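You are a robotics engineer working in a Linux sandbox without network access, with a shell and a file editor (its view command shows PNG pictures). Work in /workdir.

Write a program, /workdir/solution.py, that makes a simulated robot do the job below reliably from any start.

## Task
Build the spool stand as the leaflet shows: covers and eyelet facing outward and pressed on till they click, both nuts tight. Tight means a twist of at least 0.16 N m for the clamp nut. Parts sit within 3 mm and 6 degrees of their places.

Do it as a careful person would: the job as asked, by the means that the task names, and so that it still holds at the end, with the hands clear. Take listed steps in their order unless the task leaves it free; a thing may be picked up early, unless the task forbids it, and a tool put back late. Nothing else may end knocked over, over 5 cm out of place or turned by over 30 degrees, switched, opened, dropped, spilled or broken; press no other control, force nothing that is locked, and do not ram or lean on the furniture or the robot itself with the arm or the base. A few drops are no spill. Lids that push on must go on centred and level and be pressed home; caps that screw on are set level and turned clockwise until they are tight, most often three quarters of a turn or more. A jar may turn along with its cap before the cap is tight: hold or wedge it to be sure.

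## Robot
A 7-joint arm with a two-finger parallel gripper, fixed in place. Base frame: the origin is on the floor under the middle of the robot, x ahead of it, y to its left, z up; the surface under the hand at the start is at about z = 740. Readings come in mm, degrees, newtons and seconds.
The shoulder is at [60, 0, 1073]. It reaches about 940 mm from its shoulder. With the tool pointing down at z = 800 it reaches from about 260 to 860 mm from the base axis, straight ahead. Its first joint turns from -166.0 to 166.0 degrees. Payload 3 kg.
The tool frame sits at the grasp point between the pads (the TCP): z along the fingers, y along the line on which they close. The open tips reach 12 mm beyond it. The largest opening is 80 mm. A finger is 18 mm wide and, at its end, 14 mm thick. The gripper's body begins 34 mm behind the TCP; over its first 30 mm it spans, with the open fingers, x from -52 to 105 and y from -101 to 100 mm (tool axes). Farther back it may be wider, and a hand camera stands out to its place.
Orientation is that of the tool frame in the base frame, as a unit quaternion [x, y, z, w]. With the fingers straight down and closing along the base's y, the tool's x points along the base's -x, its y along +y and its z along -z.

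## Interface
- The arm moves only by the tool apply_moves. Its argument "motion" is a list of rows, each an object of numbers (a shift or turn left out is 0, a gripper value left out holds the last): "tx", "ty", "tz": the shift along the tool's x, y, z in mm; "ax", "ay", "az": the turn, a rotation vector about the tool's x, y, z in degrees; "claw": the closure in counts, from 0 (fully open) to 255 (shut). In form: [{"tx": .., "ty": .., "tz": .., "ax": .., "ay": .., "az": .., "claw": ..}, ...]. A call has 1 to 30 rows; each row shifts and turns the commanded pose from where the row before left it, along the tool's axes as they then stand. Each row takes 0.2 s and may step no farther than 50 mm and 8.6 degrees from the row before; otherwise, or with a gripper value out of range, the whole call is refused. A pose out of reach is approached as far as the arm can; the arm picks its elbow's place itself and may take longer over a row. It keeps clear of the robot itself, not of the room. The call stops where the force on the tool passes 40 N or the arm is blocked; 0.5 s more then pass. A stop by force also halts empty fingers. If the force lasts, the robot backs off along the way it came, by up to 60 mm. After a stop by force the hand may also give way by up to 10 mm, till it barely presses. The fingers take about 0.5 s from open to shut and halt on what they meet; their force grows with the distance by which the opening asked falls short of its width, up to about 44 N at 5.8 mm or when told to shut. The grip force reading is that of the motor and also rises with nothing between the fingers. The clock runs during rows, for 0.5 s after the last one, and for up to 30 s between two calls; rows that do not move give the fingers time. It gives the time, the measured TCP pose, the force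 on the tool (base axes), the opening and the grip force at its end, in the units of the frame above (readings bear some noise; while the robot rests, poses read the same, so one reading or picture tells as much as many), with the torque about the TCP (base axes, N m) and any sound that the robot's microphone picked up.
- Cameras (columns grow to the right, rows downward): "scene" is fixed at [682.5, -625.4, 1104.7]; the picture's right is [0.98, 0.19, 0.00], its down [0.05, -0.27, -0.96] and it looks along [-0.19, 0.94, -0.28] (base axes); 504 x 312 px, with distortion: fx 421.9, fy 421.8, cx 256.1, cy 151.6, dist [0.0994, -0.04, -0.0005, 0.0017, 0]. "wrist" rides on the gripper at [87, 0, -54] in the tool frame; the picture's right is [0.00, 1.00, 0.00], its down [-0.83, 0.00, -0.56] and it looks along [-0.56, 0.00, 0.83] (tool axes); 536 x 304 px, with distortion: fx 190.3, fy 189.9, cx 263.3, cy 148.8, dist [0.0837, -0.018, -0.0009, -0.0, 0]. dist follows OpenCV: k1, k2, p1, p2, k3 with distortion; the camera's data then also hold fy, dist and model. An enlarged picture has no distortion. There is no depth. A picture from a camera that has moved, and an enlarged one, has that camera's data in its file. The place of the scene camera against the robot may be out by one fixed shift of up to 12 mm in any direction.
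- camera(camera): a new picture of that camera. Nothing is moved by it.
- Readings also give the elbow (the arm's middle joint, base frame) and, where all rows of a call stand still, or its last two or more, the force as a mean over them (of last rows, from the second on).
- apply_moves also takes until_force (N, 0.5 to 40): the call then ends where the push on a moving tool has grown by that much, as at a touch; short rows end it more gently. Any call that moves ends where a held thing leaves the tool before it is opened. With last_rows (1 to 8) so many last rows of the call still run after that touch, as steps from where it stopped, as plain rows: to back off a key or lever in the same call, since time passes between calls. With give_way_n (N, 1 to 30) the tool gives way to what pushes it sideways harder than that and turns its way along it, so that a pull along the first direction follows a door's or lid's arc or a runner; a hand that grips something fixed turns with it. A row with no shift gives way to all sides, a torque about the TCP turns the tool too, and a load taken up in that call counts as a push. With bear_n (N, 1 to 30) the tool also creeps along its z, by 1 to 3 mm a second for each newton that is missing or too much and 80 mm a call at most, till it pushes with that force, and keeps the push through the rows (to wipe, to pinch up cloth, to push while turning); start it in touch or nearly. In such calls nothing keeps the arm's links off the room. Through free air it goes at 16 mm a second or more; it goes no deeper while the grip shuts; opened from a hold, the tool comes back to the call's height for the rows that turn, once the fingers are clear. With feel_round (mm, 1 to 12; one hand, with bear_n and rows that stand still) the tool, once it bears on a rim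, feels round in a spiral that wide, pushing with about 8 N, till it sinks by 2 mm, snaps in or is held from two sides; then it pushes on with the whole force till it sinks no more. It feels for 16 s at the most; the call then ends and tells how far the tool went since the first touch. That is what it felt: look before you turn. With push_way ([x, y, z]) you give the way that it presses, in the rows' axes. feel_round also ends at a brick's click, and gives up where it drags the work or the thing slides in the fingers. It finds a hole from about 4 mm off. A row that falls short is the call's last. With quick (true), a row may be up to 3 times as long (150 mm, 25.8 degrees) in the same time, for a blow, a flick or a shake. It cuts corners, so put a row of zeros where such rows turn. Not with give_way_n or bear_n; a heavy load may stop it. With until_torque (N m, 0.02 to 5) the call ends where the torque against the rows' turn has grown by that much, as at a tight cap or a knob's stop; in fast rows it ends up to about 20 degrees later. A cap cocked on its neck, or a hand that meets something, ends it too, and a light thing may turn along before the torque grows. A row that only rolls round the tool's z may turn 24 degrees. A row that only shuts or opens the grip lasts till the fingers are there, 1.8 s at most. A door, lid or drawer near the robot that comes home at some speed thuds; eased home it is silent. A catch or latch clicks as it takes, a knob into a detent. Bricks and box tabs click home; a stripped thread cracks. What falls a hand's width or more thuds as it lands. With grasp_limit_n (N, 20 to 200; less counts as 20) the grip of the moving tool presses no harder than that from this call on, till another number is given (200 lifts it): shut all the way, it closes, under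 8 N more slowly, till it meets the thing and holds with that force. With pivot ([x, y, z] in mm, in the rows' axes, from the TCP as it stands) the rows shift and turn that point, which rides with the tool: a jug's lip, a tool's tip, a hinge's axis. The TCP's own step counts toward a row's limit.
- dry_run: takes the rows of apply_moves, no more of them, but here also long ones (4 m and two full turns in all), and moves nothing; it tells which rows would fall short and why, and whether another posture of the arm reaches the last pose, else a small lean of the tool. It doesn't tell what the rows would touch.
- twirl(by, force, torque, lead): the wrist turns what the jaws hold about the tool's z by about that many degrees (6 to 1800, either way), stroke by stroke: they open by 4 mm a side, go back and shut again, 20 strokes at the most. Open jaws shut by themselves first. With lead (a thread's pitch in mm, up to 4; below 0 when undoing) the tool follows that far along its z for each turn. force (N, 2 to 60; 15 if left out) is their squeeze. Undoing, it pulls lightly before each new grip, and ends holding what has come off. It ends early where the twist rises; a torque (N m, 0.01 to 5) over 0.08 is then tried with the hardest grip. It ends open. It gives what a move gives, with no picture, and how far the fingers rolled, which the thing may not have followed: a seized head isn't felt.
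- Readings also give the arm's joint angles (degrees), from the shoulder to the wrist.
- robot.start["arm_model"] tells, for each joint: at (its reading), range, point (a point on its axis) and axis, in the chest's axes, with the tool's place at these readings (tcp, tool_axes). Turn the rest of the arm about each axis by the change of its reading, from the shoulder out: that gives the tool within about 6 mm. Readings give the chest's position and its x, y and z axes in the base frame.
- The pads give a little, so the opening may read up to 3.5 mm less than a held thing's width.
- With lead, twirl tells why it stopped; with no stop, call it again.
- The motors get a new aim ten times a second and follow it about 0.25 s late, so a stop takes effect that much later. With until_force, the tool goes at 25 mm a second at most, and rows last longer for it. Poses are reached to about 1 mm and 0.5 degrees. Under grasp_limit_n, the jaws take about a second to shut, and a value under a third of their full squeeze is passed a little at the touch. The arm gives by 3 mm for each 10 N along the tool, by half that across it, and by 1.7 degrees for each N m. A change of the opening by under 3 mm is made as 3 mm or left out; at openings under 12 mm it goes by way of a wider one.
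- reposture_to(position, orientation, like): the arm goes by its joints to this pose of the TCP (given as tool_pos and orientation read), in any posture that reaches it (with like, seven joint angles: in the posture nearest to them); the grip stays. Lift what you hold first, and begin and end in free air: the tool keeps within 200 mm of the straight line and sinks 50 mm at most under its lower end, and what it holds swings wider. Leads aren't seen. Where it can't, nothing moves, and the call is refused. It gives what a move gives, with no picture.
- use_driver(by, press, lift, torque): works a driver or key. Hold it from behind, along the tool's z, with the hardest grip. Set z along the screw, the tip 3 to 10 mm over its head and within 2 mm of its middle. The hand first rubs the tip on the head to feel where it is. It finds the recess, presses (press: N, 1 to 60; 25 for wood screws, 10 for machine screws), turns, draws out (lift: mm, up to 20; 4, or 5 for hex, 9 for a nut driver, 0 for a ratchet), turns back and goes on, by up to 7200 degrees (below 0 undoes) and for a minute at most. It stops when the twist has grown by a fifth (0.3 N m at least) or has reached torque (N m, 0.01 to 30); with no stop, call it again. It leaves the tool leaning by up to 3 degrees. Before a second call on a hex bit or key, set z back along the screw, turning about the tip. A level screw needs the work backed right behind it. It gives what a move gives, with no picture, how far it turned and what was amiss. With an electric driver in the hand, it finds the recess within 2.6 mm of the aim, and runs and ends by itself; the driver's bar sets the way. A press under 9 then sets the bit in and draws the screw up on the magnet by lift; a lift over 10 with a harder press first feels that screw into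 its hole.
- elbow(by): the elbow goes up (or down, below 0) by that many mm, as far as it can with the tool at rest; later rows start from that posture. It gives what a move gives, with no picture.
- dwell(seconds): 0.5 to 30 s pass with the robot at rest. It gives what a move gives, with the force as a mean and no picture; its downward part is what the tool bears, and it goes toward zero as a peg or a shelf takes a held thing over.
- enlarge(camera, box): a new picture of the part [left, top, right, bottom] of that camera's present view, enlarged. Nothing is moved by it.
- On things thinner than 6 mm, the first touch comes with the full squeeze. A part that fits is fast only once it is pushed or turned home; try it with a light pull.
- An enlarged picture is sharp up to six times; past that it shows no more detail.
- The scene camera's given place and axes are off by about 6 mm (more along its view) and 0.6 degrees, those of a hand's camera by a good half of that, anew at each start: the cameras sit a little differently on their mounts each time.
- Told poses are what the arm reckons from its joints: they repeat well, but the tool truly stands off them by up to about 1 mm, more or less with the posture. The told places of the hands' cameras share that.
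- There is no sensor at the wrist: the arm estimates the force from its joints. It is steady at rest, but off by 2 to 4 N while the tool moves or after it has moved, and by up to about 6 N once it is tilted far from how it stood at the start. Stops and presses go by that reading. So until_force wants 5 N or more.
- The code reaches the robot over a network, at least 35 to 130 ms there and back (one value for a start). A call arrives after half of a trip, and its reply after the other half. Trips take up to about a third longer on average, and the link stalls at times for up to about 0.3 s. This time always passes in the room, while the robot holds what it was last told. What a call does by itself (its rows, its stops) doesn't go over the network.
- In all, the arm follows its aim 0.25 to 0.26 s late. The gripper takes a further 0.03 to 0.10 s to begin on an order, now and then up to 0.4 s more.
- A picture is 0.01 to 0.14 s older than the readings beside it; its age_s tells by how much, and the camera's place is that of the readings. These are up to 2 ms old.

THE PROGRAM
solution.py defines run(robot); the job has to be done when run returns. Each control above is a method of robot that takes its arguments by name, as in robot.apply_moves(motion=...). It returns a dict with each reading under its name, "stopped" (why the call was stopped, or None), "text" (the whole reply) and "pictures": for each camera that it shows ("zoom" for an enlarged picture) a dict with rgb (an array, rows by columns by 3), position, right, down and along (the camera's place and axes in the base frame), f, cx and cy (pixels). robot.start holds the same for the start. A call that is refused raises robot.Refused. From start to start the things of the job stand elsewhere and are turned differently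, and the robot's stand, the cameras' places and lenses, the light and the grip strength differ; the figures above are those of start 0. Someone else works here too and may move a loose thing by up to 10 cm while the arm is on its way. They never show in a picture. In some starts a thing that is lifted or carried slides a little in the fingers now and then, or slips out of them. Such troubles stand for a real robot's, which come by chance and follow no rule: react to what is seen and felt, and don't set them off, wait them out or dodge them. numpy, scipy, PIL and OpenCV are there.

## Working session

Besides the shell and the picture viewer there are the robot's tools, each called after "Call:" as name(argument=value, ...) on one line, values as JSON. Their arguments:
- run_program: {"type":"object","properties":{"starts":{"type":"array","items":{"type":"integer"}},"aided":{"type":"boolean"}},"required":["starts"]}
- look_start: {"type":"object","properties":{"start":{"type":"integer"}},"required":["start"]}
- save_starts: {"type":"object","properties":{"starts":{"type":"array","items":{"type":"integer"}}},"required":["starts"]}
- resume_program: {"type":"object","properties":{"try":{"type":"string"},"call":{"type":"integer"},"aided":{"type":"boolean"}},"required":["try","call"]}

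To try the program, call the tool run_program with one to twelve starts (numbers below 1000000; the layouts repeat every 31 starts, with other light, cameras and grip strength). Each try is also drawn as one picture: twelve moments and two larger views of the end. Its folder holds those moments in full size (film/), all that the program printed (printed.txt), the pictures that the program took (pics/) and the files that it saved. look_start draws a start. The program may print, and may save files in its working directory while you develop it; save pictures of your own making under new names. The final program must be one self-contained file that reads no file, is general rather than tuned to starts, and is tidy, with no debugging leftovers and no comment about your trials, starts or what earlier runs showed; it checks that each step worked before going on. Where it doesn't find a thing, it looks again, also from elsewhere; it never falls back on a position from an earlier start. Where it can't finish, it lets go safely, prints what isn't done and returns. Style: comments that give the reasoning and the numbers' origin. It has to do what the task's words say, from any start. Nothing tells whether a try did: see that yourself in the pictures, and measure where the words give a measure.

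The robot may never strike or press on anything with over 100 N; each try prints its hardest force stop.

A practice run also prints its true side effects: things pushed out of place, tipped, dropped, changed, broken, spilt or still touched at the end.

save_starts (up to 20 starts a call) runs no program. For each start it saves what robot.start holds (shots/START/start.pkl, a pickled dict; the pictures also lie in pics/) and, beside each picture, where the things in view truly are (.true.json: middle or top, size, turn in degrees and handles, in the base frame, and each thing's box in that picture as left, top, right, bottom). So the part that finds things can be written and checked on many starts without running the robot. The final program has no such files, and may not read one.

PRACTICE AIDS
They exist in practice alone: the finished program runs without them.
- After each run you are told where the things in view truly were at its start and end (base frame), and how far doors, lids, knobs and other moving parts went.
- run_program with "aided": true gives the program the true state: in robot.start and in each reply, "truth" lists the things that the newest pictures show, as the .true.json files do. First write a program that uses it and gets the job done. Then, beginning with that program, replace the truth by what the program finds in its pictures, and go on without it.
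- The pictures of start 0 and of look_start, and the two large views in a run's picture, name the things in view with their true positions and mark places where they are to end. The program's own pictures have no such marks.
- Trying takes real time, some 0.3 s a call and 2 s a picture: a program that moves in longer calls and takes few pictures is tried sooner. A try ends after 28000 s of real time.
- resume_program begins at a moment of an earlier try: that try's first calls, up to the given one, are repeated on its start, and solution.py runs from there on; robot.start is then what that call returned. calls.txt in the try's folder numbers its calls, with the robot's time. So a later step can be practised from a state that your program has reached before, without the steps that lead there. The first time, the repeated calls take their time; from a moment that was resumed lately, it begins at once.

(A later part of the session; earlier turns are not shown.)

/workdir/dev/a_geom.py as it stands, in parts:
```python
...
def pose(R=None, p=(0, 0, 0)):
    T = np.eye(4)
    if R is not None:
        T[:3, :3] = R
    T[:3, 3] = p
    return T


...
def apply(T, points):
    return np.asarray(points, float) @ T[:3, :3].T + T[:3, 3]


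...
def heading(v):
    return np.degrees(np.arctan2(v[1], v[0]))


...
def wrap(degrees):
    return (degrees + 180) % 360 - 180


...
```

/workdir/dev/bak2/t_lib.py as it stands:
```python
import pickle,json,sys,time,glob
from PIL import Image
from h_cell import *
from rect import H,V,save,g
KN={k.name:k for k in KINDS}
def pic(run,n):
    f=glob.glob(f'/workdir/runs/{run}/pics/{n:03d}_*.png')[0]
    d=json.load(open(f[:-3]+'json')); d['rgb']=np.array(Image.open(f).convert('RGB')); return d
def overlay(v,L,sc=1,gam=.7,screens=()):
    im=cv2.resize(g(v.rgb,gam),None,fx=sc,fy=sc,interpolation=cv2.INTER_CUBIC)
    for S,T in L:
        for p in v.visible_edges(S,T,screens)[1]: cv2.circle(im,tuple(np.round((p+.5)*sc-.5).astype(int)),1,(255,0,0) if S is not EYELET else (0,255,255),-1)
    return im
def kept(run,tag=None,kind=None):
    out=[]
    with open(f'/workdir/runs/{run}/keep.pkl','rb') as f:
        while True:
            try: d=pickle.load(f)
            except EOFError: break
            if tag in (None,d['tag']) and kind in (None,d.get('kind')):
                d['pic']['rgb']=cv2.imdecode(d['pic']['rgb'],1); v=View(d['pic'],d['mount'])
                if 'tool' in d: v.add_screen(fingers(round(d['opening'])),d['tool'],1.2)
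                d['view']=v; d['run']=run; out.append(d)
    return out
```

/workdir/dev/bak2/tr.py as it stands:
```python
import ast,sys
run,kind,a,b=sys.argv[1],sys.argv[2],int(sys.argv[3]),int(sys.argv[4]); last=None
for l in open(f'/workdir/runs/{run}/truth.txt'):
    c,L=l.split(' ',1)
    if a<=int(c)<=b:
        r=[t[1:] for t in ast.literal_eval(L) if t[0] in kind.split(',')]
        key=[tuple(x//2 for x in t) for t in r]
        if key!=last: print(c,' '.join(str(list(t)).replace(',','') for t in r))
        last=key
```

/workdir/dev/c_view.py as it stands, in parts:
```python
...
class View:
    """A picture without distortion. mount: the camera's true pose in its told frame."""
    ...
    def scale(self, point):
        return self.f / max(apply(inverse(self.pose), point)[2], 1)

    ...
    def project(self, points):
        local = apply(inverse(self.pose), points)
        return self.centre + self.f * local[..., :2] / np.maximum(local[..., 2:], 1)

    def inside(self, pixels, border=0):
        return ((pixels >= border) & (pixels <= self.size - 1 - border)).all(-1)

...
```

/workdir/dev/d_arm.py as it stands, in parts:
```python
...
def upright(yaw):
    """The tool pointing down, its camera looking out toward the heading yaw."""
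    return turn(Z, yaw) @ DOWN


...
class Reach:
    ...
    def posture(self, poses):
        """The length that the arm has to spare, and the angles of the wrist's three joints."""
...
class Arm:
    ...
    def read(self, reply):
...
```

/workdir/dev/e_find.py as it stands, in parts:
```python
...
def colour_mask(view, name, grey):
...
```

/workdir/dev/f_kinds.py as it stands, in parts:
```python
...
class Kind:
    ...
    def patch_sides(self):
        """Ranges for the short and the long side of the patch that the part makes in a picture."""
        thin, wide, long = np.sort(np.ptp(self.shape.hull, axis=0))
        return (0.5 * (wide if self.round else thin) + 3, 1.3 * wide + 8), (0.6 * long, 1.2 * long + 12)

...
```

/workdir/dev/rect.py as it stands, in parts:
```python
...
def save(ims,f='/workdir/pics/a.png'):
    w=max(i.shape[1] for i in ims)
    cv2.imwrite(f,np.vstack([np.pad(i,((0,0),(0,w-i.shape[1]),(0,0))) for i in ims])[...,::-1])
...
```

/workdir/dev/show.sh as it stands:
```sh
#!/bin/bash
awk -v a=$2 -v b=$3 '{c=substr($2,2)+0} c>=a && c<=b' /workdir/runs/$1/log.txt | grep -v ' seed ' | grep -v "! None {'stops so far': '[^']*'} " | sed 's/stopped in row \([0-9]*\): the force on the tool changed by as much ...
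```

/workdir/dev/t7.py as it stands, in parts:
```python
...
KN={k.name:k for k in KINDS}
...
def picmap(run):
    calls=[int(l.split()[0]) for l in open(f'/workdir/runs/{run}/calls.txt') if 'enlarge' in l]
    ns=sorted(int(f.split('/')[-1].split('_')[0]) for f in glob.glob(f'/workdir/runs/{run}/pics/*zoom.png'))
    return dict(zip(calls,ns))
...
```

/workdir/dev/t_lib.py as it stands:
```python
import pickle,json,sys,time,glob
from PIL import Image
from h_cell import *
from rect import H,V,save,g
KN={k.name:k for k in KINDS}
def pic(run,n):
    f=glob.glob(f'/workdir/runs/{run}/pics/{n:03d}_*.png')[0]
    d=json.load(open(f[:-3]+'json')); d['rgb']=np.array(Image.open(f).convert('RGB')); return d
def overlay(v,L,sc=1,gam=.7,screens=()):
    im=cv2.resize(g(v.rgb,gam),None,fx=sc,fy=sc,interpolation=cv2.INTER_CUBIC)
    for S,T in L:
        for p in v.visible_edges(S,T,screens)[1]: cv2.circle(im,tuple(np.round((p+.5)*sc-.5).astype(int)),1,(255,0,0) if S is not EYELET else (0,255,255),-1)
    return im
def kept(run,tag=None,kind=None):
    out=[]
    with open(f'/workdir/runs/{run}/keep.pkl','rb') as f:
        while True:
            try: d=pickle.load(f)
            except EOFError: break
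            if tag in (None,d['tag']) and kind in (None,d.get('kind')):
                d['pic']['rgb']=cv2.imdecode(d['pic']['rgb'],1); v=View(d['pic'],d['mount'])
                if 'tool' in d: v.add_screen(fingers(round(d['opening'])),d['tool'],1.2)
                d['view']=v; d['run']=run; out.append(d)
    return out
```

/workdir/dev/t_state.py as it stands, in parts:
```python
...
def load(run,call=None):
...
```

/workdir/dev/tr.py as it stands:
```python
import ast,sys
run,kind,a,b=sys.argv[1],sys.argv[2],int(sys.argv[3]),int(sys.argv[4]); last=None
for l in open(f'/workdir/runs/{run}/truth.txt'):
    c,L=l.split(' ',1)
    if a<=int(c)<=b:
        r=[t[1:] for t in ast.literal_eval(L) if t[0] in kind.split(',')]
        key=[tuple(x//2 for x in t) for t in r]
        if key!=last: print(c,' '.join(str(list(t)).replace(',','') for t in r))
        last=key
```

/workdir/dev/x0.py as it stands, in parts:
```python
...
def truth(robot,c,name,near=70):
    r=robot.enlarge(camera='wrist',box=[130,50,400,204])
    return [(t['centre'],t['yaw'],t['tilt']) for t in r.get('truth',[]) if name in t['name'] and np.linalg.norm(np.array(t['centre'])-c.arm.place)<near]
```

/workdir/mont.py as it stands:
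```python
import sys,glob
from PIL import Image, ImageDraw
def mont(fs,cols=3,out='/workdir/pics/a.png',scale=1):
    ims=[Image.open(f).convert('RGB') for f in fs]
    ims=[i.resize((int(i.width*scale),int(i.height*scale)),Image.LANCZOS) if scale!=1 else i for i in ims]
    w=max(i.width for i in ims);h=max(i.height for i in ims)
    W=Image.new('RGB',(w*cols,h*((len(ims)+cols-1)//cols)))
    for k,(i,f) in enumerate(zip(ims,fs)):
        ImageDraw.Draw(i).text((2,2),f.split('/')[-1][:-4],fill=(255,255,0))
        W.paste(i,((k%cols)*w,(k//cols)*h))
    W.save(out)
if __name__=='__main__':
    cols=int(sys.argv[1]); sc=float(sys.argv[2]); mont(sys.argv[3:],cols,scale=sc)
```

View /workdir/pics/a.png

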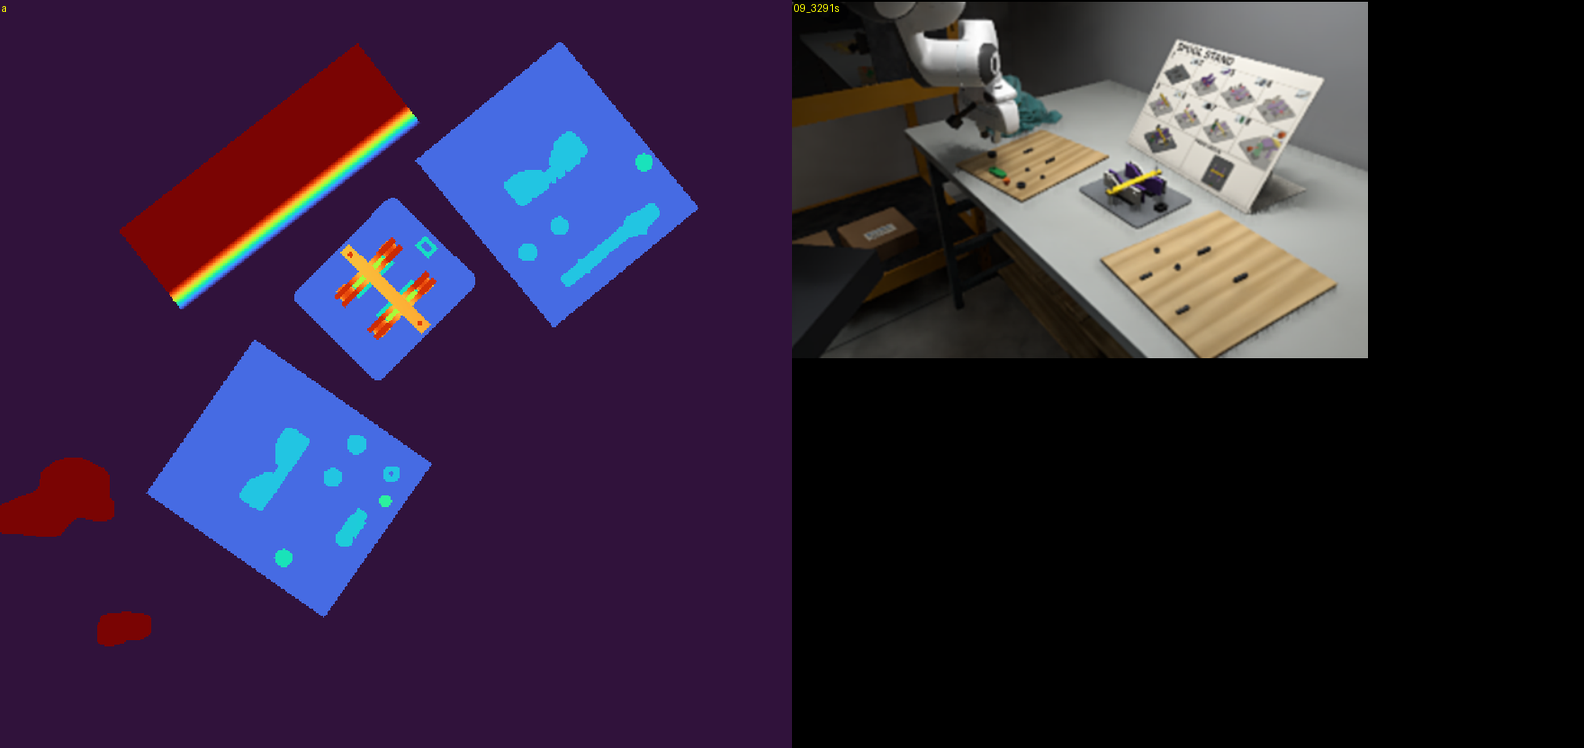

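```bash
cd /workdir/dev; cat > t11.py <<'EOF'
from t_state import *
import os
seen={}
for d in sorted(glob.glob('/workdir/runs/0[23]*_start*')):
    fs=glob.glob(d+'/state_*.bin')
    if not fs: continue
    s=int(d.split('start')[1])
    try: c=load(os.path.basename(d),min(int(f.split('_')[-1][:-4]) for f in fs))
    except Exception as e: continue
    r=c.arm.reach
    sp=[r.posture(pose(upright(0),apply(c.base,(x,y,z)))[None])[0][0] for x,y,z in ((68,0,66),(-68,0,66),(68,0,110),(-68,0,110))]
    seen[s]=(np.linalg.norm((c.base[:3,3]-r.shoulder)[:2]).round(), round(wrap(heading(c.base[:,0])-heading(c.base[:3,3]-r.shoulder))), round(min(sp[:2])), round(min(sp[2:])), round(r.shoulder[2]))
for s in sorted(seen): print(s,*seen[s])
EOF
python3 t11.py; ls ../shots | tr '\n' ' '; python3 - <<'EOF'
import json,glob,numpy as np,pickle
for s in range(20):
    f=glob.glob(f'/workdir/shots/{s}/pics/*scene*.true.json')
    if not f: continue
    T=json.load(open(f[0])); T=T if isinstance(T,list) else T.get('things',T)
    b=[t for t in T if 'base' in t['name']]
    if not b: continue
    b=b[0]; p=np.array(b['centre'][:2])-(60,0); a=np.radians(b['yaw']); u=np.array([np.cos(a),np.sin(a)])
    print(s,round(np.linalg.norm(p)),round(max(np.linalg.norm(p+68*u),np.linalg.norm(p-68*u))),end=' | ')
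EOF
```

```text
0 548.0 -87 248 252 1073
1 555.0 22 185 188 1073
2 683.0 -84 110 113 1073
3 587.0 96 206 209 1073
4 630.0 -74 151 154 1073
5 636.0 -79 152 155 1073
6 695.0 -165 44 46 1073
7 567.0 -77 217 220 1073
8 507.0 91 290 294 1073
9 633.0 -59 134 137 1073
10 614.0 -162 126 128 1073
11 657.0 -79 131 134 1073
12 610.0 -73 171 174 1073
13 664.0 -82 128 131 1073
14 698.0 -94 99 102 1073
16 603.0 1 133 136 1073
19 741.0 7 -4 -1 1073
0 1 10 11 12 13 14 15 16 17 18 19 2 3 4 5 6 7 8 9 0 547 554 | 1 556 619 | 2 683 694 | 3 587 598 | 4 630 653 | 5 635 651 | 6 695 761 | 7 566 586 | 8 508 515 | 9 632 670 | 10 614 679 | 11 656 673 | 12 611 633 | 13 663 676 | 14 698 706 | 15 599 617 | 16 602 670 | 17 613 637 | 18 628 643 | 19 740 808 | 
```

```bash
cd /workdir/dev; python3 tr.py 033_start8 eyelet,guide 1200 1800 | head -60; ls ../runs/033_start8/ | grep "gap\|host" | tail -32 | tr '\n' ' '; python3 tr.py 033_start4 eyelet,guide 1450 1510;  ls ../runs/033_start4/ | grep "gap\|host" | tail -5
```

```text
1207 [540 341 777 127 90] [679 -30 755 -163 90]
1217 [540 341 777 127 90] [553 350 836 -53 90]
1236 [537 339 777 127 83] [541 343 794 -60 87]
1243 [539 341 777 126 90] [618 378 747 163 90]
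1274 [539 341 777 126 90] [552 350 835 -53 90]
1288 [539 341 777 126 90] [548 348 794 -54 87]
1296 [538 340 777 126 84] [546 346 793 -54 87]
1313 [537 339 777 126 83] [542 342 794 -54 87]
1319 [538 340 777 126 85] [543 343 794 -54 87]
1325 [539 341 777 127 90] [636 421 748 -28 180]
1338 [540 342 777 127 90] [636 421 748 -28 180]
1356 [540 342 777 127 90] [699 -7 785 -154 179]
1369 [540 342 777 127 90] [703 -7 756 -153 180]
1379 [540 342 777 127 90] [700 -21 782 7 90]
1393 [540 342 777 127 90] [701 -20 755 7 90]
1404 [540 342 777 127 90] [552 351 834 -53 90]
1426 [538 340 777 127 84] [543 344 794 -54 87]
1433 [540 342 777 127 90] [637 399 747 -99 90]
1464 [541 343 777 127 90] [412 529 783 -119 90]
1477 [541 343 777 127 90] [413 530 755 -119 90]
1487 [541 343 777 127 90] [552 351 836 -53 90]
1504 [539 341 777 127 84] [543 344 794 -58 88]
1510 [539 341 777 127 84] [544 345 794 -58 88]
1547 [541 343 777 127 90] [647 -51 783 80 180]
1560 [541 343 777 127 90] [648 -51 756 80 180]
1570 [541 343 777 127 90] [700 -20 783 -173 90]
1584 [541 343 777 127 90] [701 -19 755 -172 90]
1595 [541 343 777 127 90] [553 351 835 127 90]
1614 [539 341 777 127 84] [544 344 794 123 88]
1626 [541 342 777 127 90] [573 376 747 -28 90]
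1639 [542 344 777 127 90] [573 376 747 -28 90]
1657 [542 344 777 127 90] [554 353 835 -53 90]
1673 [540 342 777 126 84] [545 345 794 -46 86]
1680 [542 342 777 127 87] [547 346 794 -46 86]
1686 [542 343 777 126 90] [549 348 793 -54 90]
1698 [542 343 777 127 90] [547 347 793 -53 90]
ov0662_host.jpg ov0679_gap.jpg ov0686_gap.jpg ov0692_host.jpg ov0704_host.jpg ov1218_host.jpg ov1236_gap.jpg ov1237_gap.jpg ov1243_host.jpg ov1275_host.jpg ov1288_gap.jpg ov1296_gap.jpg ov1313_gap.jpg ov1319_gap.jpg ov1325_host.jpg ov1405_host.jpg ov1426_gap.jpg ov1427_gap.jpg ov1433_host.jpg ov1488_host.jpg ov1504_gap.jpg ov1510_gap.jpg ov1516_host.jpg ov1596_host.jpg ov1614_gap.jpg ov1620_gap.jpg ov1626_host.jpg ov1658_host.jpg ov1673_gap.jpg ov1680_gap.jpg ov1686_host.jpg ov1698_host.jpg 1456 [513 314 777 -36 90] [504 301 836 144 90]
1457 [513 314 777 -36 90] [504 302 836 144 90]
1468 [513 314 777 -36 90] [508 307 793 138 88]
1485 [515 316 777 -36 84] [511 311 793 139 88]
1492 [513 314 777 -37 90] [445 221 747 -53 90]
1505 [512 313 777 -37 90] [445 221 747 -53 90]
ov1457_host.jpg
ov1468_gap.jpg
ov1485_gap.jpg
ov1486_gap.jpg
ov1492_host.jpg
```

```bash
cd /workdir/dev; R=../runs/033_start8; python3 ../mont.py 3 0.62 $R/ov1237_gap.jpg $R/ov1319_gap.jpg $R/ov1510_gap.jpg $R/ov1620_gap.jpg $R/ov1680_gap.jpg ../runs/033_start4/ov1486_gap.jpg $(ls ../runs/033_start7/*gap.jpg | tail -1) $(ls ../runs/033_start5/*gap.jpg | tail -1) $(ls ../runs/033_start16/*gap.jpg | tail -1); awk '{c=substr($2,2)+0} c>=1495 && c<=1510' $R/trace.txt; sed -n 1504,1517p $R/calls.txt | tr '\n' ' '; ./show.sh 033_start8 1657 1700
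```

```text
2390 #1495    . 8.8 [ 0.  -0.   0.1] -0.2 [ 0.9 -1.2 -0.1]
2392 #1496    . 7.5 [ 0.1 -0.2  0.1] 0.1 [ 0.8 -1.1  0.7]
2393 #1497    . 6.9 [-0.3  0.4  0.1] -0.1 [ 0.5 -0.7  1. ]
2394 #1498    . 5.9 [-0.2  0.2  0.2] 1.0 [ 0.3 -0.6  1.9]
2396 #1499    . 4.2 [ 0.2 -0.3  0.1] 1.0 [ 0.5 -0.8  1.3]
2397 #1500    . 2.5 [-0.2  0.3  0.1] 0.0 [-0.2  0.2  2. ]
2398 #1501    . 1.3 [-0.  -0.   0.7] -0.1 [-0.3  0.2  2.8]
2400 #1502    . 0.6 [-0.2  0.3  0.3] 0.9 [ 0.  -0.2  2.8]
2401 #1503    . -0.0 [ 0.  -0.   0.1] 1.8 [-0.2  0.1  1.8]
1504 2401.3 s enlarge 1505 2402.2 s apply_moves 1506 2403.0 s apply_moves 1507 2403.8 s apply_moves 1508 2404.6 s apply_moves 1509 2405.3 s apply_moves 1510 2405.4 s enlarge 1511 2407.4 s apply_moves 1512 2408.8 s apply_moves 1513 2410.6 s apply_moves 1514 2411.6 s apply_moves 1515 2415.2 s apply_moves 1516 2415.2 s enlarge 1517 2418.1 s apply_moves #1657 inspect 0.99 0.99 0.2 [([-0.3 0.1 -0.3] [0 0.9 0]) ([-0.2 0.1 -0.3] [0 2.9 0])]
#1658 base 0.88 [1.5 0.84 -0.37] [0.09 0.09 0.15] 739.84
#1658 host 0.86 [0.69 -0.04 0.28] [-0.2 0.1 0.1]
#1662 before [-10.13 -0.04 0.31] [-0.17 -0.08 0.13] [1.5 40.9 33.8 112.6 -39 34.4 24]
#1673 gap fit 0.94
#1673 left -0.6 2.4 lean 6.1 gap 2.1
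#1680 gap fit 0.81
#1680 eased [2.5 0.9] [-0.2 0.1 -1.8]
#1686 base 0.87 [-0.22 0.11 0.32] [-0.09 -0.1 -0.1] 740.16
#1686 host 0.9 [-0.98 -0.11 -0.29] [-0.2 0.2 0.2]
#1689 squeeze 26 25.9 0.0 [0.3 -0.6 0.7] 2
#1690 squeeze 22.5 22.9 0.0 [0.2 -0.7 0.7] 2
#1691 squeeze 19 20.4 7.2 [1.2 0 0.7] 2
#1692 ! None {'heard': 'snap'} [2.0 0.3 0.3]
#1692 squeeze 0 18.9 45.1 [2 0.3 0.3] 3
#1698 base 0.7 [0.04 -0.43 -0.29] [0.1 0.09 0.09] 739.87
#1698 host 0.71 [0.61 0.07 0.46] [0.8 -0.1 0.1]
#1699 confirm eyelet 0.89 [0.1 0.2 -0.2] [0.6 0.2 0]
#1700 DONE 5289
```

View /workdir/pics/a.png

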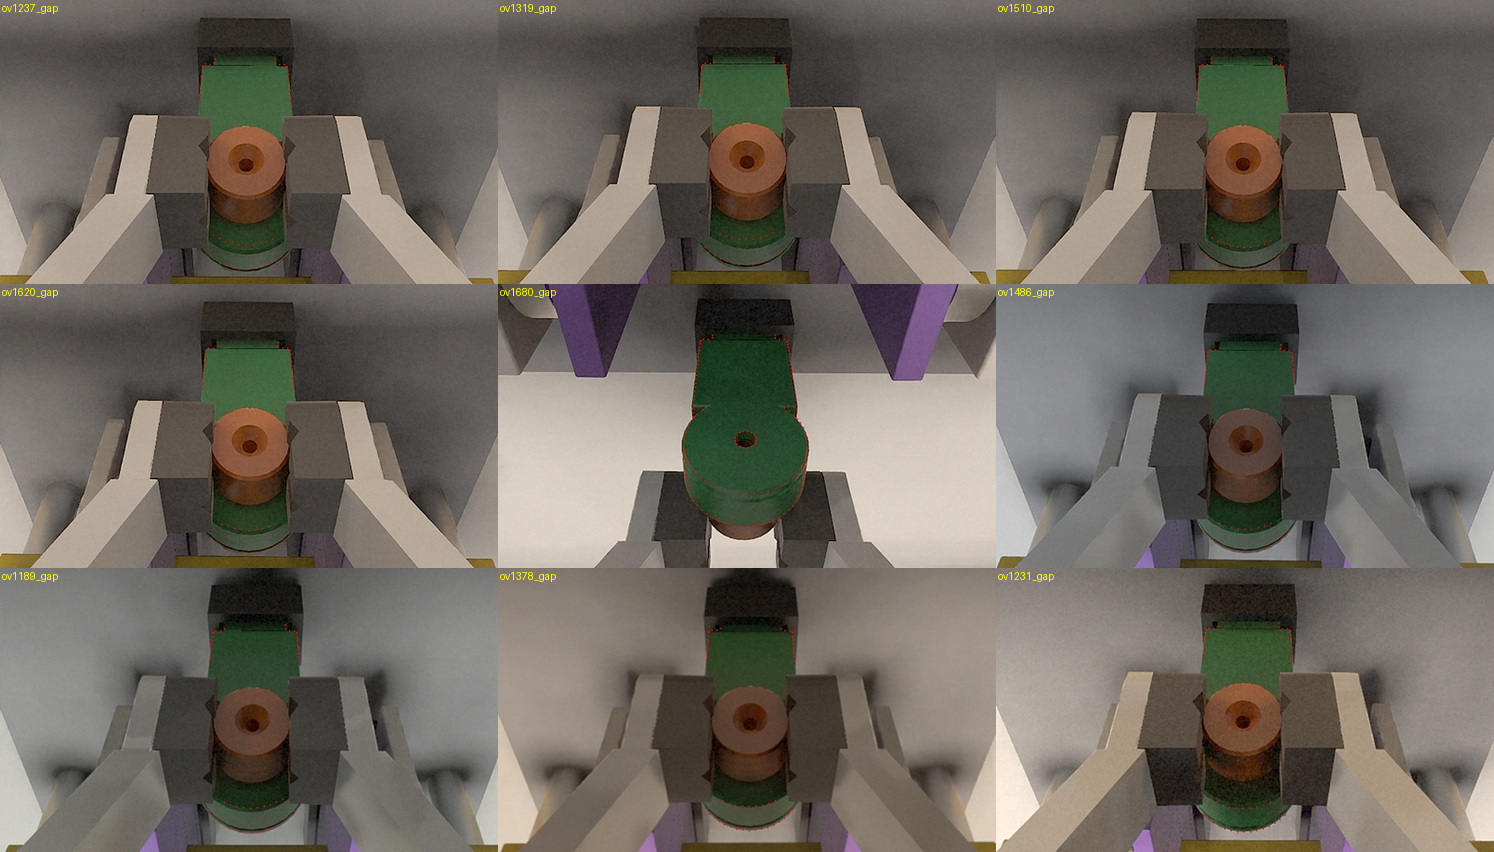

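```bash
cd /workdir/dev; cat > t13.py <<'EOF'
from t_lib import *
import ast,re,os
np.set_printoptions(suppress=True,linewidth=200,precision=1)
for d in sorted(glob.glob('/workdir/runs/03[0-3]_start*')):
    if not os.path.exists(d+'/truth.txt'): continue
    L=open(d+'/log.txt').read().split('\n')
    k=[i for i,l in enumerate(L) if 'STEP 12' in l]
    if not k: continue
    tr={int(l.split(' ',1)[0]):ast.literal_eval(l.split(' ',1)[1]) for l in open(d+'/truth.txt')}
    out=[]
    for l in L[k[0]:]:
        if ' eased ' in l or ' left ' in l and 'lean' in l:
            c=int(l.split()[1][1:]); t=tr.get(c,[])
            g=[x for x in t if x[0]=='guide']; e=[x for x in t if x[0]=='eyelet']
            out.append(f"{' '.join(l.split()[2:])[:34 if 'left' in l else 16]} T{g[0][5] if g else '?'}/{e[0][5] if e else '?'}")
        if 'squeeze 0' in l: out.append('=> '+l.split()[4]+'\n     ')
    print(os.path.basename(d),' | '.join(out).rstrip())
EOF
python3 t13.py; ls ../runs/033_start8/pics | tail -3; python3 -c "
import json,glob
f=sorted(glob.glob('/workdir/runs/033_start8/pics/*.json'))[-1]; print(f,open(f).read()[:300])"
```

```text
030_start1 left -0.92 2.4 lean 6.6 gap 1.2 T84/87 | eased [4.1 3.8]  T87/87 | => 9.9
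      | left -0.54 1.3 lean 6.7 gap 2.0 T84/87 | eased [3.9 4.3]  T87/87 | => 18.9
030_start11 left -0.13 2.1 lean 3.9 gap 1.1 T85/87 | eased [3.5 2.7]  T88/87 | => 18.9
030_start3 left -0.66 1.5 lean 4.3 gap 0.6 T84/88 | eased [2 0.8] [- T86/87 | => 19.0
030_start6 left -0.43 0.7 lean 6.0 gap 1.6 T85/87 | eased [0 1.2] [1 T89/87 | => 19.0
033_start10 left -0.25 1.5 lean 5.8 gap 2.0 T85/87 | eased [3.9 2.3]  T88/87 | => 18.8
033_start13 left -0.31 3.2 lean 5.9 gap 2.0 T85/87 | eased [2.9 1.8]  T88/87 | => 18.9
033_start14 left 6.21 2.5 lean -1.8 gap 3.3 T90/88 | left 4.23 2.4 lean 6.1 gap 6.5 T85/88 | left -0.59 -0.7 lean 6.9 gap 2.3 T84/88 | eased [4 2.5] [- T87/88 | => 18.7
033_start16 left -0.48 2.7 lean 6.9 gap 2.2 T83/88 | eased [3.9 2.9]  T87/88 | => 18.9
033_start4 left 5.42 2.5 lean 0.9 gap 3.9 T90/88 | left -0.43 2.3 lean 3.9 gap 0.6 T84/88 | eased [3.9 0.6]  T84/88 | => 10.1
033_start5 left -0.58 3.2 lean 7.0 gap 2.3 T83/87 | eased [2.9 1.9]  T88/88 | => 18.9
033_start7 left -0.05 0.9 lean 3.8 gap 1.1 T85/87 | eased [3.8 1.1]  T85/87 | => 19.0
033_start8 left -0.46 2.7 lean -2.2 gap -3.8 T83/87 | eased [3.6 0.5]  T83/87 | => 10.0
      | left 7.52 2.0 lean -1.7 gap 4.4 T90/87 | left 4.49 2.6 lean 6.0 gap 6.6 T84/87 | left -0.72 2.0 lean 6.0 gap 1.9 T83/87 | eased [1.8 0.6]  T85/87 | => 10.0
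      | left -1.14 1.8 lean -2.1 gap -4.4 T84/87 | eased [-2.1 -4.4 T84/87 | => 10.0
      | left -0.32 1.8 lean 4.6 gap 1.1 T84/88 | eased [4 1.2] [- T84/88 | => 10.0
      | left -0.28 2.1 lean 4.3 gap 1.0 T84/88 | eased [4.2 1.1]  T84/88 | => 10.0
      | left -0.6 2.4 lean 6.1 gap 2.1 T84/86 | eased [2.5 0.9]  T87/86 | => 18.9
986_zoom.png
987_zoom.json
987_zoom.png
/workdir/runs/033_start8/pics/987_zoom.json {"position": [435.2, 205.5, 910.7], "right": [-0.378, 0.9258, 0.0042], "down": [0.7672, 0.3108, 0.5611], "along": [0.5182, 0.2153, -0.8277], "f": 368.3, "cx": 267.0, "cy": 198.3, "age_s": 0.035}
```

```bash
cd /workdir/dev; F="grep -v ^#[0-9]*.\(base\|host\|confirm\|gap\)"; echo "== 10"; ./show.sh 033_start10 222 232 140 | $F; echo "== 9"; ./show.sh 033_start9 405 421 140 | $F;  ./show.sh 033_start9 536 700 140 | $F | head -24; python3 tr.py 033_start9 bearing 536 700 | cut -c1-120 | tail -8; ./show.sh 033_start9 915 940 140 | $F; echo "== 12"; ./show.sh 033_start12 465 545 140 | $F; echo "== 10"; ./show.sh 033_start10 1480 1545 140 | $F
```

```text
== 10
#223 STEP 2 bearing 751
#223 plan bearing 6.1 w 21.8 tcp [0 6.5 11] z [0 -0.81 -0.59] cam 0.81 to ([456 495 759] [0 1 0])
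#226 locate bearing 5 0.86 [-1.2 0 -2.6] [614.9 99.7 752.4] [-0.04 -0.09 1]
#231 SETBACK FORCE row 2
== 9
#412 STEP 4 bearing 1284
#412 plan bearing 6.0 w 21.8 tcp [0 6.5 11] z [0 -0.81 -0.59] cam 0.81 to ([675 123 759] [0 1 0])
#415 locate bearing 5 0.87 [-0.2 -0.5 -1.5] [443.2 375 753.5] [-0.03 -0.06 1]
#420 SETBACK FORCE row 2
#539 grip -1.3 37.3 [-0.54 0.43 -0.1] [0.1 -0.1 0.1] [-0.4 -0.4 0.2] [8.5 69.9 52.1 80.7 -60.1 58.7 -64]
#541 ! stopped in row 2: the held thing left the tool; the commanded pose is now the measured one [0.9 1.3 -0.6]
#541 SETBACK stopped in row 2: the held thing left the tool; the commanded pose is now the measured one
#542 STEP 5 bearing 1580
#663 SETBACK no bearing in sight
#664 STEP 5 bearing 1722
545 [550 515 759 -132 90] [567 281 782 62 91] [664 321 781 -120 92] [622 249 781 -120 92]
#915 plan cover 8.9 w 48.4 tcp [-32.8 25 12] z [0 -0.63 -0.78] cam -0.54 to ([389 598 748] [0 1 0])
#919 locate cover 5 0.88 [0.1 0.9 -1.5] [423.5 488.8 760] [0 -0.01 1]
#925 grip -42.9 36.7 [0.98 0.36 -2.5] [0 1 0] [-1.9 1.6 6.4] [23.2 83.1 63.4 58.9 -51 105.3 -151.6]
#926 SETBACK the fingers missed the cover
#928 STEP 7 cover 2288
#934 plan cover 9.3 w 48.4 tcp [-32.8 26.5 11.5] z [0 -0.5 -0.87] cam -0.51 to ([659 120 748] [0 1 0])
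#938 locate cover 5 0.31 [-5.2 -7 -0.2] [418.3 481.9 759.8] [0 0 1]
#939 locate cover 22 0.19 [13.4 -20 -0.2] [436.9 468.9 759.8] [0 0 1]
== 12
#465 before [15.75 0.11 -0.19] [0 -0.32 -0.13] [79.7 40.4 -42.2 120.6 50.1 38.8 42.5]
#471 left 11.37 4.8 lean 2.4 gap 11.2
#481 left 13.51 4.1 lean 0.1 gap 12.5
#493 left 11.73 4.5 lean 2.4 gap 11.6
#506 left 11.33 4.1 lean 5.3 gap 12.5
#521 left 10.28 4.4 lean 7.5 gap 13.0
#521 SETBACK the bearing didn't go in
#523 STEP 4 bearing 1538
#523 plan bearing 0.4 w 21.8 tcp [0.1 6.4 8.1] z [0 -1 0.01] cam 0.05 to None
#525 inspect 0.56 0.99 2.1 [([0.1 0 0.1] [0 0.1 0]) ([-0.7 0.1 3] [0 -0.5 0])]
#525 SETBACK the bearing has slid in the fingers
#525 STEP 4 bearing 1542
#525 plan bearing 3.6 w 21.8 tcp [0.2 9.5 8.7] z [0 -1 0.02] cam 0.01 to ([675 175 759] [0 1 0])
#527 inspect 0.88 1.0 0.1 [([0.2 -0.2 0.1] [0 0.3 0]) ([0.4 -0.2 0.1] [0 1.4 0])]
#534 put [0 -0.18 -0.39] [-0.1 0.3 0] [31.5 44.2 -16.7 103.7 18.9 35.1 -117.8]
#537 plan bearing 0.5 w 21.8 tcp [0 6.5 7] z [0 -1 0] cam -0.0 to None
#540 locate bearing 5 0.96 [0.1 -0.9 0.2] [676.9 170.5 759] [0 1 0]
== 10
#1485 put [-0.23 -0.22 0.62] [0 0.1 0.1] [-58.2 74.2 54.8 79 -9.5 70.7 -112.2]
#1488 plan guide 0.1 w 23.8 tcp [0 48 5] z [0 -1 0] cam -0.0 to None
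#1491 locate guide 5 0.93 [-0.2 1.6 0.1] [704.4 -93.9 776.3] [0 1 -0.02]
#1497 grip -0.6 38.8 [-0.39 0.38 0.02] [0 -0.2 0] [-1.5 0.9 -0.9] [-42.5 48.9 37.4 100.7 -38.9 44.3 -81.9]
#1501 inspect 0.72 0.74 0.1 [([0.1 0.1 0.2] [0.1 -0.6 0]) ([-0.3 0.1 0.5] [0.2 -0.6 0])]
#1507 before [0.12 0.16 -15.1] [-0.03 -0.04 0.06] [16.3 33.7 23.9 116.9 -23.3 33.8 94.8]
#1512 wiggle 14.7 4.6
#1513 wiggle 14.7 3.2
#1514 wiggle 14.7 4.6
#1515 wiggle 14.7 5.0
#1517 wiggle 14.6 6.0
#1518 left 11.5 5.0
#1519 SETBACK the guide didn't go in
#1521 STEP 11 guide 4768
#1521 plan guide 0.1 w 23.8 tcp [0.2 48.2 4.3] z [0 -1 0.01] cam 0.0 to None
#1523 inspect 0.73 0.72 0.0 [([0 -0.1 0] [0 -0.3 0]) ([0 -0.2 0] [0 -0.4 0])]
#1533 before [0.13 -0.43 -14.75] [0.08 0.07 -0.25] [15.8 33.9 24.4 116.8 -23.1 34 94.6]
#1538 wiggle 14.5 3.9
#1539 wiggle 14.5 3.4
#1540 wiggle 14.5 3.2
#1544 wiggle 13.6 5.0
```

```bash
cd /workdir/dev; for s in 4 5 7 8 9 10 12 13 14 16; do echo -n "$s: "; grep " twirl \| slip " ../runs/033_start$s/log.txt | awk '{ if ($3=="twirl") printf "%s/%s ", $5, $7; else printf "SLIP %s | ", $6}' | sed 's/\.0\//\//g' | cut -c1-330; echo; done; grep -h " ! " ../runs/033_start7/log.txt | cut -d' ' -f3- | cut -c1-200 | sed 's/[0-9.-]\+/N/g' | sort | uniq -c | sort -rn | head
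```

```text
4: 150/0 150/0 150/0 150/0 150/0 150/0 150/0 150/0 150/0 150/0 150/0 150/0 150/0 150/0 49/1 150/1 150/1 150/1 61/2 150/2 2/3 SLIP -0.03] | 150/0 150/0 150/0 150/0 150/0 150/0 150/0 150/0 150/0 150/0 150/0 150/0 150/0 150/0 123/1 2/2 22/3 SLIP 0.14] | 

5: 150/0 150/0 150/0 150/0 150/0 150/0 150/0 150/0 150/0 150/0 150/0 150/0 150/0 150/0 108/1 2/2 2/3 SLIP 0.11] | 150/0 150/0 150/0 150/0 150/0 150/0 150/0 150/0 150/0 150/0 150/0 150/0 150/0 150/0 42/1 0/2 2/3 SLIP 0.17] | 

7: 150/0 150/0 150/0 150/0 150/0 150/0 150/0 150/0 150/0 150/0 150/0 150/0 150/0 150/0 150/0 2/1 2/2 2/3 SLIP 0.06] | 150/0 150/0 150/0 150/0 150/0 150/0 150/0 150/0 150/0 150/0 150/0 150/0 150/0 150/0 64/1 2/2 1/3 SLIP 0.08] | 

8: 150/0 150/0 150/0 150/0 150/0 150/0 150/0 150/0 150/0 150/0 150/0 150/0 150/0 150/0 64/1 2/2 2/3 SLIP -0.17] | 150/0 150/0 150/0 150/0 150/0 150/0 150/0 150/0 150/0 150/0 150/0 150/0 150/0 150/0 42/1 150/1 1/2 150/2 150/2 150/2 1/3 SLIP 0.17] | 

9: 150/0 150/0 150/0 150/0 150/0 150/0 150/0 150/0 150/0 150/0 150/0 150/0 150/0 150/0 48/1 2/2 119/3 SLIP 0.11] | 150/0 150/0 150/0 150/0 150/0 150/0 150/0 150/0 150/0 150/0 150/0 150/0 150/0 150/0 64/1 150/1 98/2 17/3 SLIP -0.07] | 

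10: 150/0 150/0 150/0 150/0 150/0 150/0 150/0 150/0 150/0 150/0 150/0 150/0 150/0 150/0 53/1 0/2 2/3 SLIP 0.28] | 150/0 150/0 150/0 150/0 150/0 150/0 150/0 150/0 150/0 150/0 150/0 150/0 150/0 150/0 122/1 1/2 2/3 SLIP 0.56] | 

12: 150/0 150/0 150/0 150/0 150/0 150/0 150/0 150/0 150/0 150/0 150/0 150/0 150/0 150/0 41/1 22/2 150/2 150/2 2/3 SLIP -0.04] | 150/0 150/0 150/0 150/0 150/0 150/0 150/0 150/0 150/0 150/0 150/0 150/0 150/0 150/0 150/0 37/1 2/2 1/3 SLIP 0.32] | 

13: 150/0 150/0 150/0 150/0 150/0 150/0 150/0 150/0 150/0 150/0 150/0 150/0 150/0 150/0 150/0 8/1 1/2 2/3 SLIP 0.28] | 150/0 150/0 150/0 150/0 150/0 150/0 150/0 150/0 150/0 150/0 150/0 150/0 150/0 150/0 150/0 2/1 2/2 2/3 SLIP 0.52] | 

14: 150/0 150/0 150/0 150/0 150/0 150/0 150/0 150/0 150/0 150/0 150/0 150/0 150/0 150/0 64/1 2/2 2/2 13/3 SLIP 0.45] | 150/0 150/0 150/0 150/0 150/0 150/0 150/0 150/0 150/0 150/0 150/0 150/0 150/0 150/0 150/0 150/0 119/1 1/2 150/2 0/3 SLIP 0.07] | 

16: 150/0 150/0 150/0 150/0 150/0 150/0 150/0 150/0 150/0 150/0 150/0 150/0 150/0 150/0 42/1 83/2 2/3 SLIP 0.23] | 150/0 150/0 150/0 150/0 150/0 150/0 150/0 150/0 150/0 150/0 150/0 150/0 150/0 150/0 64/1 1/2 16/3 SLIP -0.25] | 

     29 ! None {'fingers rolled': N 'strokes': N} [N N N]
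      6 ! the twist at the wrist rose to the torque asked for {'fingers rolled': N 'strokes': N} [N N N]
      3 ! None {'heard': 'snap'} [N N N]
```

```bash
cd /workdir/runs/033_start7; ls | grep -v "^ov\|^state"; cat printed.txt | head; ls film; ls pics | grep -v "zoom" | head; ls pics | grep true | tail -2; cd /workdir/dev; grep -l -i "torque" *.py; sed -n 1,60p x4.py
```

```text
calls.txt
film
film.png
keep.pkl
log.txt
pics
printed.txt
solution.py
trace.txt
truth.txt
done
00_0s.png
01_58s.png
02_112s.png
03_176s.png
04_286s.png
05_449s.png
06_722s.png
07_894s.png
08_1105s.png
09_1376s.png
10_1697s.png
11_1982s.png
000_scene.json
000_scene.png
000_wrist.json
000_wrist.png
d_arm.py
e2.py
j_job.py
old_arm.py
x3.py
x4.py
z_dev.py
def run(robot):
    import traceback
    robot,c=restore(robot); arm=c.arm
    def tr():
        r=robot.enlarge(camera='wrist',box=[130,50,400,204])
        return [({k:v for k,v in t.items() if k in('centre','yaw')}) for t in r.get('truth',[]) if 'nut' in t['name'] and np.linalg.norm(np.array(t['centre'])-c.arm.place)<40]
    try:
        seat=c.seats[9]; c.insert(seat)
        place = c.home(seat)[:3, 3] + (TIP + 4.5) * Z
        tools = np.array([pose(upright(-yaw), place) for yaw in range(0, 360, 5)])
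        rolls = arm.reach.posture(tools)[3]
        tools = tools[np.argsort(rolls)]
        free = ndimage.label(np.isfinite(c.planner(seat.part).hand_cost(tools, 1)))[0]
        arc = tools[free == np.bincount(free, minlength=2)[1:].argmax() + 1][1:-1]
        LOG('arc',len(arc)*5)
        k=len(arc)//2-9
        c.travel(shifted(arc[k], 25 * Z), 30); c.locate_base(place)
        start = pose(arc[k][:3, :3], c.home(seat)[:3, 3] + (TIP + 4.5) * Z)
        c.approach(start, -Z, (8, 0))
        LOG('start',arm.joints,arm.place,tr())
        for thr in (0.06,0.1,0.14,0.18):
            arm.settle(start,0.5); arm.jaws(0); j=arm.joints[6]
            ok=arm.send([{'az':10}]*9,until_torque=thr); d=arm.joints[6]-j
            LOG('free',thr,ok,round(d),arm.torque); arm.jaws(30); arm.roll(-d) if d>1 else 0
        for i in range(6):
            arm.settle(start,0.5)
            r=robot.twirl(by=720,force=15,torque=0.2,lead=1); arm.read(r)
            LOG('twirl',r['text'][:420].replace('\n',' | ') if i in(0,) else {k:v for k,v in r.items() if k not in ('text','truth','pictures','chest axes','chest position','elbow','orientation','arm_model')},tr())
            arm.jaws(31); arm.follow(arm.sweep(arm.pose,start))
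        for thr in (0.14,0.18,0.22,0.26,0.3,0.35,0.4):
            arm.settle(start,0.5); arm.jaws(0); j=arm.joints[6]
            ok=arm.send([{'az':6}]*15,until_torque=thr); d=arm.joints[6]-j
            LOG('tight',thr,ok,round(d),arm.torque,tr()); arm.jaws(30); arm.roll(-d) if d>1 else 0
    except Exception as e:
        LOG(traceback.format_exc()[-700:]); print('failed',repr(e))
```

```bash
cd /workdir/dev; python3 ../mont.py 3 0.62 ../runs/033_start10/ov0226_locate.jpg ../runs/033_start9/ov0415_locate.jpg ../runs/033_start9/ov0919_locate.jpg ../runs/033_start12/ov0471_gap.jpg $(ls ../runs/033_start12/ov04[56]*_inspect.jpg | tail -1) $(ls ../runs/033_start12/ov04[56]*_host.jpg | tail -1) ../runs/033_start10/ov1501_inspect.jpg ../runs/033_start10/ov1523_inspect.jpg ../runs/033_start9/ov0938_locate.jpg; ./show.sh 033_start12 450 465;  ./show.sh 033_start10 1501 1507; ./show.sh 033_start10 1523 1560;  ./show.sh 033_start9 664 700 | head; grep -n "seed bearing" ../runs/033_start9/log.txt | tail -22 | cut -c1-110; python3 tr.py 033_start9 bearing 530 720 | cut -c1-150
```

```text
#455 grip -1.2 34.0 [0.94 -0.32 0] [0 0.5 0.4] [1.7 -2.5 2] [16.3 51.6 -24.4 93 28.4 41.7 -103.4]
#459 inspect 1.0 0.92 0.2 [([-0.2 0.1 -0.1] [0 -0.1 0]) ([-0.1 0.1 -0.2] [0 -3.2 0])]
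#460 base 0.82 [0.63 -0.34 -0.02] [-0.13 -0.22 0.09] 740.28
#460 host 0.72 [0.03 0.03 0.24] [2 0.2 0.1]
#465 before [15.75 0.11 -0.19] [0 -0.32 -0.13] [79.7 40.4 -42.2 120.6 50.1 38.8 42.5]
#1501 inspect 0.72 0.74 0.1 [([0.1 0.1 0.2] [0.1 -0.6 0]) ([-0.3 0.1 0.5] [0.2 -0.6 0])]
#1502 base 0.77 [0.17 -0.5 0.24] [0.14 -0.05 -0.04] 740.11
#1507 before [0.12 0.16 -15.1] [-0.03 -0.04 0.06] [16.3 33.7 23.9 116.9 -23.3 33.8 94.8]
#1523 inspect 0.73 0.72 0.0 [([0 -0.1 0] [0 -0.3 0]) ([0 -0.2 0] [0 -0.4 0])]
#1524 base 0.77 [-0.06 0.24 -0.11] [-0.01 0.02 0.06] 740.0
#1533 before [0.13 -0.43 -14.75] [0.08 0.07 -0.25] [15.8 33.9 24.4 116.8 -23.1 34 94.6]
#1538 wiggle 14.5 3.9
#1539 wiggle 14.5 3.4
#1540 wiggle 14.5 3.2
#1544 wiggle 13.6 5.0
#1552 left 0.85 5.4
#1559 base 0.69 [-0.16 -0.17 0.17] [0 -0.03 -0.01] 740.17
#1560 confirm guide 0.92 [0.2 0.1 0] [0.8 0 0.2]
#664 STEP 5 bearing 1722
9:40 #24 seed bearing [403 412] 0.61 ([402.4 412.4 755] [0 0 1])
10:40 #25 seed bearing [444 375] 0.71 ([443.4 375.5 755] [0 0 1])
18:61 #39 seed bearing [713 150] 0.73 ([712.7 149.3 755] [0 0 1])
19:61 #40 seed bearing [747 106] 0.75 ([746.7 105.7 755] [0 0 1])
156:877 #755 seed bearing [551 517] 0.82 ([549.9 516.2 759] [0 1 0])
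533 [550 515 759 -132 90] [567 281 782 62 91] [664 321 781 -120 92] [622 249 781 -120 92]
```

View /workdir/pics/a.png

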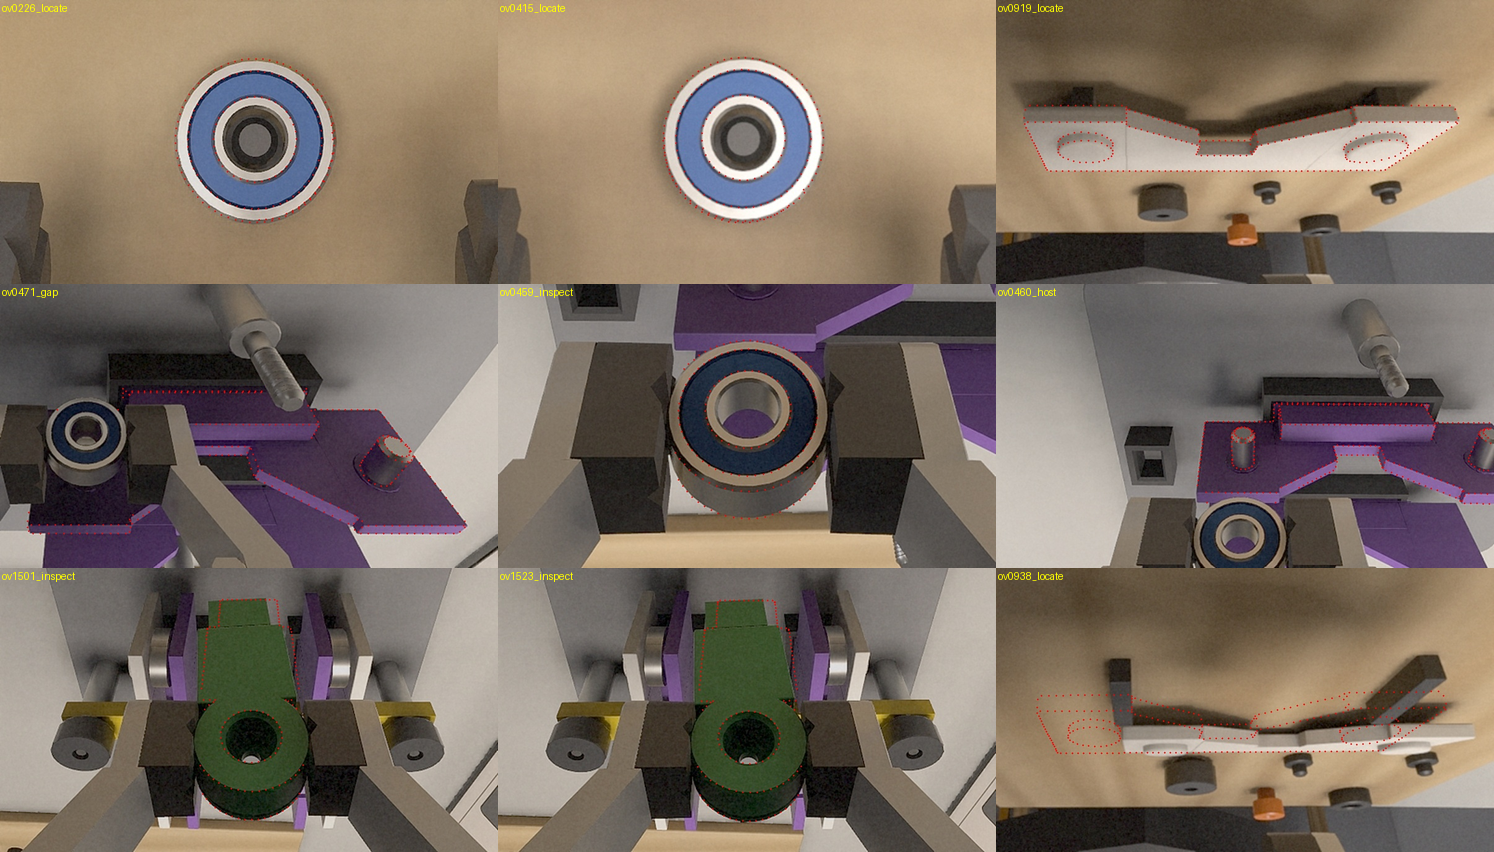

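```bash
cd /workdir/dev; cat t7.py | head -30; cat > t14.py <<'EOF'
from t_lib import *
from t7 import picmap
import t_state
run='033_start9'; c=t_state.load(run,542); pm=picmap(run)
P=np.array([550,515.5,759.]); ims=[]; K=KN['bearing']
for call in sorted(pm):
    if 543<=call<=756:
        try: v=View(pic(run,pm[call]),c.mount)
        except Exception: continue
        p=v.project(P); s=v.scale(P)
        if v.inside(p,18*s) and s>1.2:
            m=colour_mask(v,'bearing',c.grey)
            r=int(18*s); x,y=p.astype(int)
            a=cv2.resize(g(v.rgb,.7)[y-r:y+r,x-r:x+r],(110,110),interpolation=cv2.INTER_CUBIC); b=cv2.resize(m[y-r:y+r,x-r:x+r]*255,(110,110))
            im=np.vstack([a,np.dstack([b]*3)]); cv2.putText(im,str(call),(2,12),0,.4,(255,0,0)); ims.append(im)
print(len(ims),K.patch_sides()); ims=ims[:28]+[ims[0]*0]*(28-len(ims[:28]))
Image.fromarray(np.vstack([np.hstack(ims[i:i+14]) for i in (0,14)])).save('/workdir/pics/a.png')
EOF
python3 t14.py
```

```text
from t_state import *
from t_lib import pic,overlay
import json,re,ast
NAME={'rail':'roller rail','bearing':'roller bearing','cover':'rail cover','bar':'clamp bar','nut':'clamp nut','guide':'filament guide','eyelet':'guide eyelet'}
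KN={k.name:k for k in KINDS}
def first(run): return load(run,min(int(f.split('_')[-1][:-4]) for f in glob.glob(f'/workdir/runs/{run}/state_*.bin')))
def picmap(run):
    calls=[int(l.split()[0]) for l in open(f'/workdir/runs/{run}/calls.txt') if 'enlarge' in l]
    ns=sorted(int(f.split('/')[-1].split('_')[0]) for f in glob.glob(f'/workdir/runs/{run}/pics/*zoom.png'))
    return dict(zip(calls,ns))
def truths(run):
    out={}
    for l in open(f'/workdir/runs/{run}/truth.txt'):
        c,L=l.split(' ',1); out[int(c)]=ast.literal_eval(L)
    return out
def calib(run,c,M):
    V=[]
    for call in list(M)[:12]:
        v=View(pic(run,M[call])); tool=v.told@inverse(c.camera); v.add_screen(fingers(80),tool,4); v.h=tool[2,3]-740; V.append(v)
    far=[v for v in V if v.h>280]; close=[v for v in V if v.h<130]
    grey=table_colour(far); boards=find_boards(far,grey); base,q=find_base(far,np.mean(boards,axis=0)[:3,3])
    mount,base2=rough_mount(close,base)
    for v in far: v.pose=v.told@mount
    things=[[BASE,base2]]+[[BOARD,fit(BOARD,T,far,LEVEL,(8,5,3))[0]] for T in boards]
    mount=calibrate(close+far,things,mount)
    return mount,[T for _,T in things]
def cases(run):
    c=first(run); M=picmap(run); TR=truths(run)
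    try: c.mount,(c.base,*c.boards)=pickle.load(open(f'/tmp/cal_{run}.pkl','rb'))
    except OSError:
44 ((np.float64(13.788638084435535), np.float64(36.05045901953239)), (np.float64(12.946365701322641), np.float64(37.89273140264528)))
```

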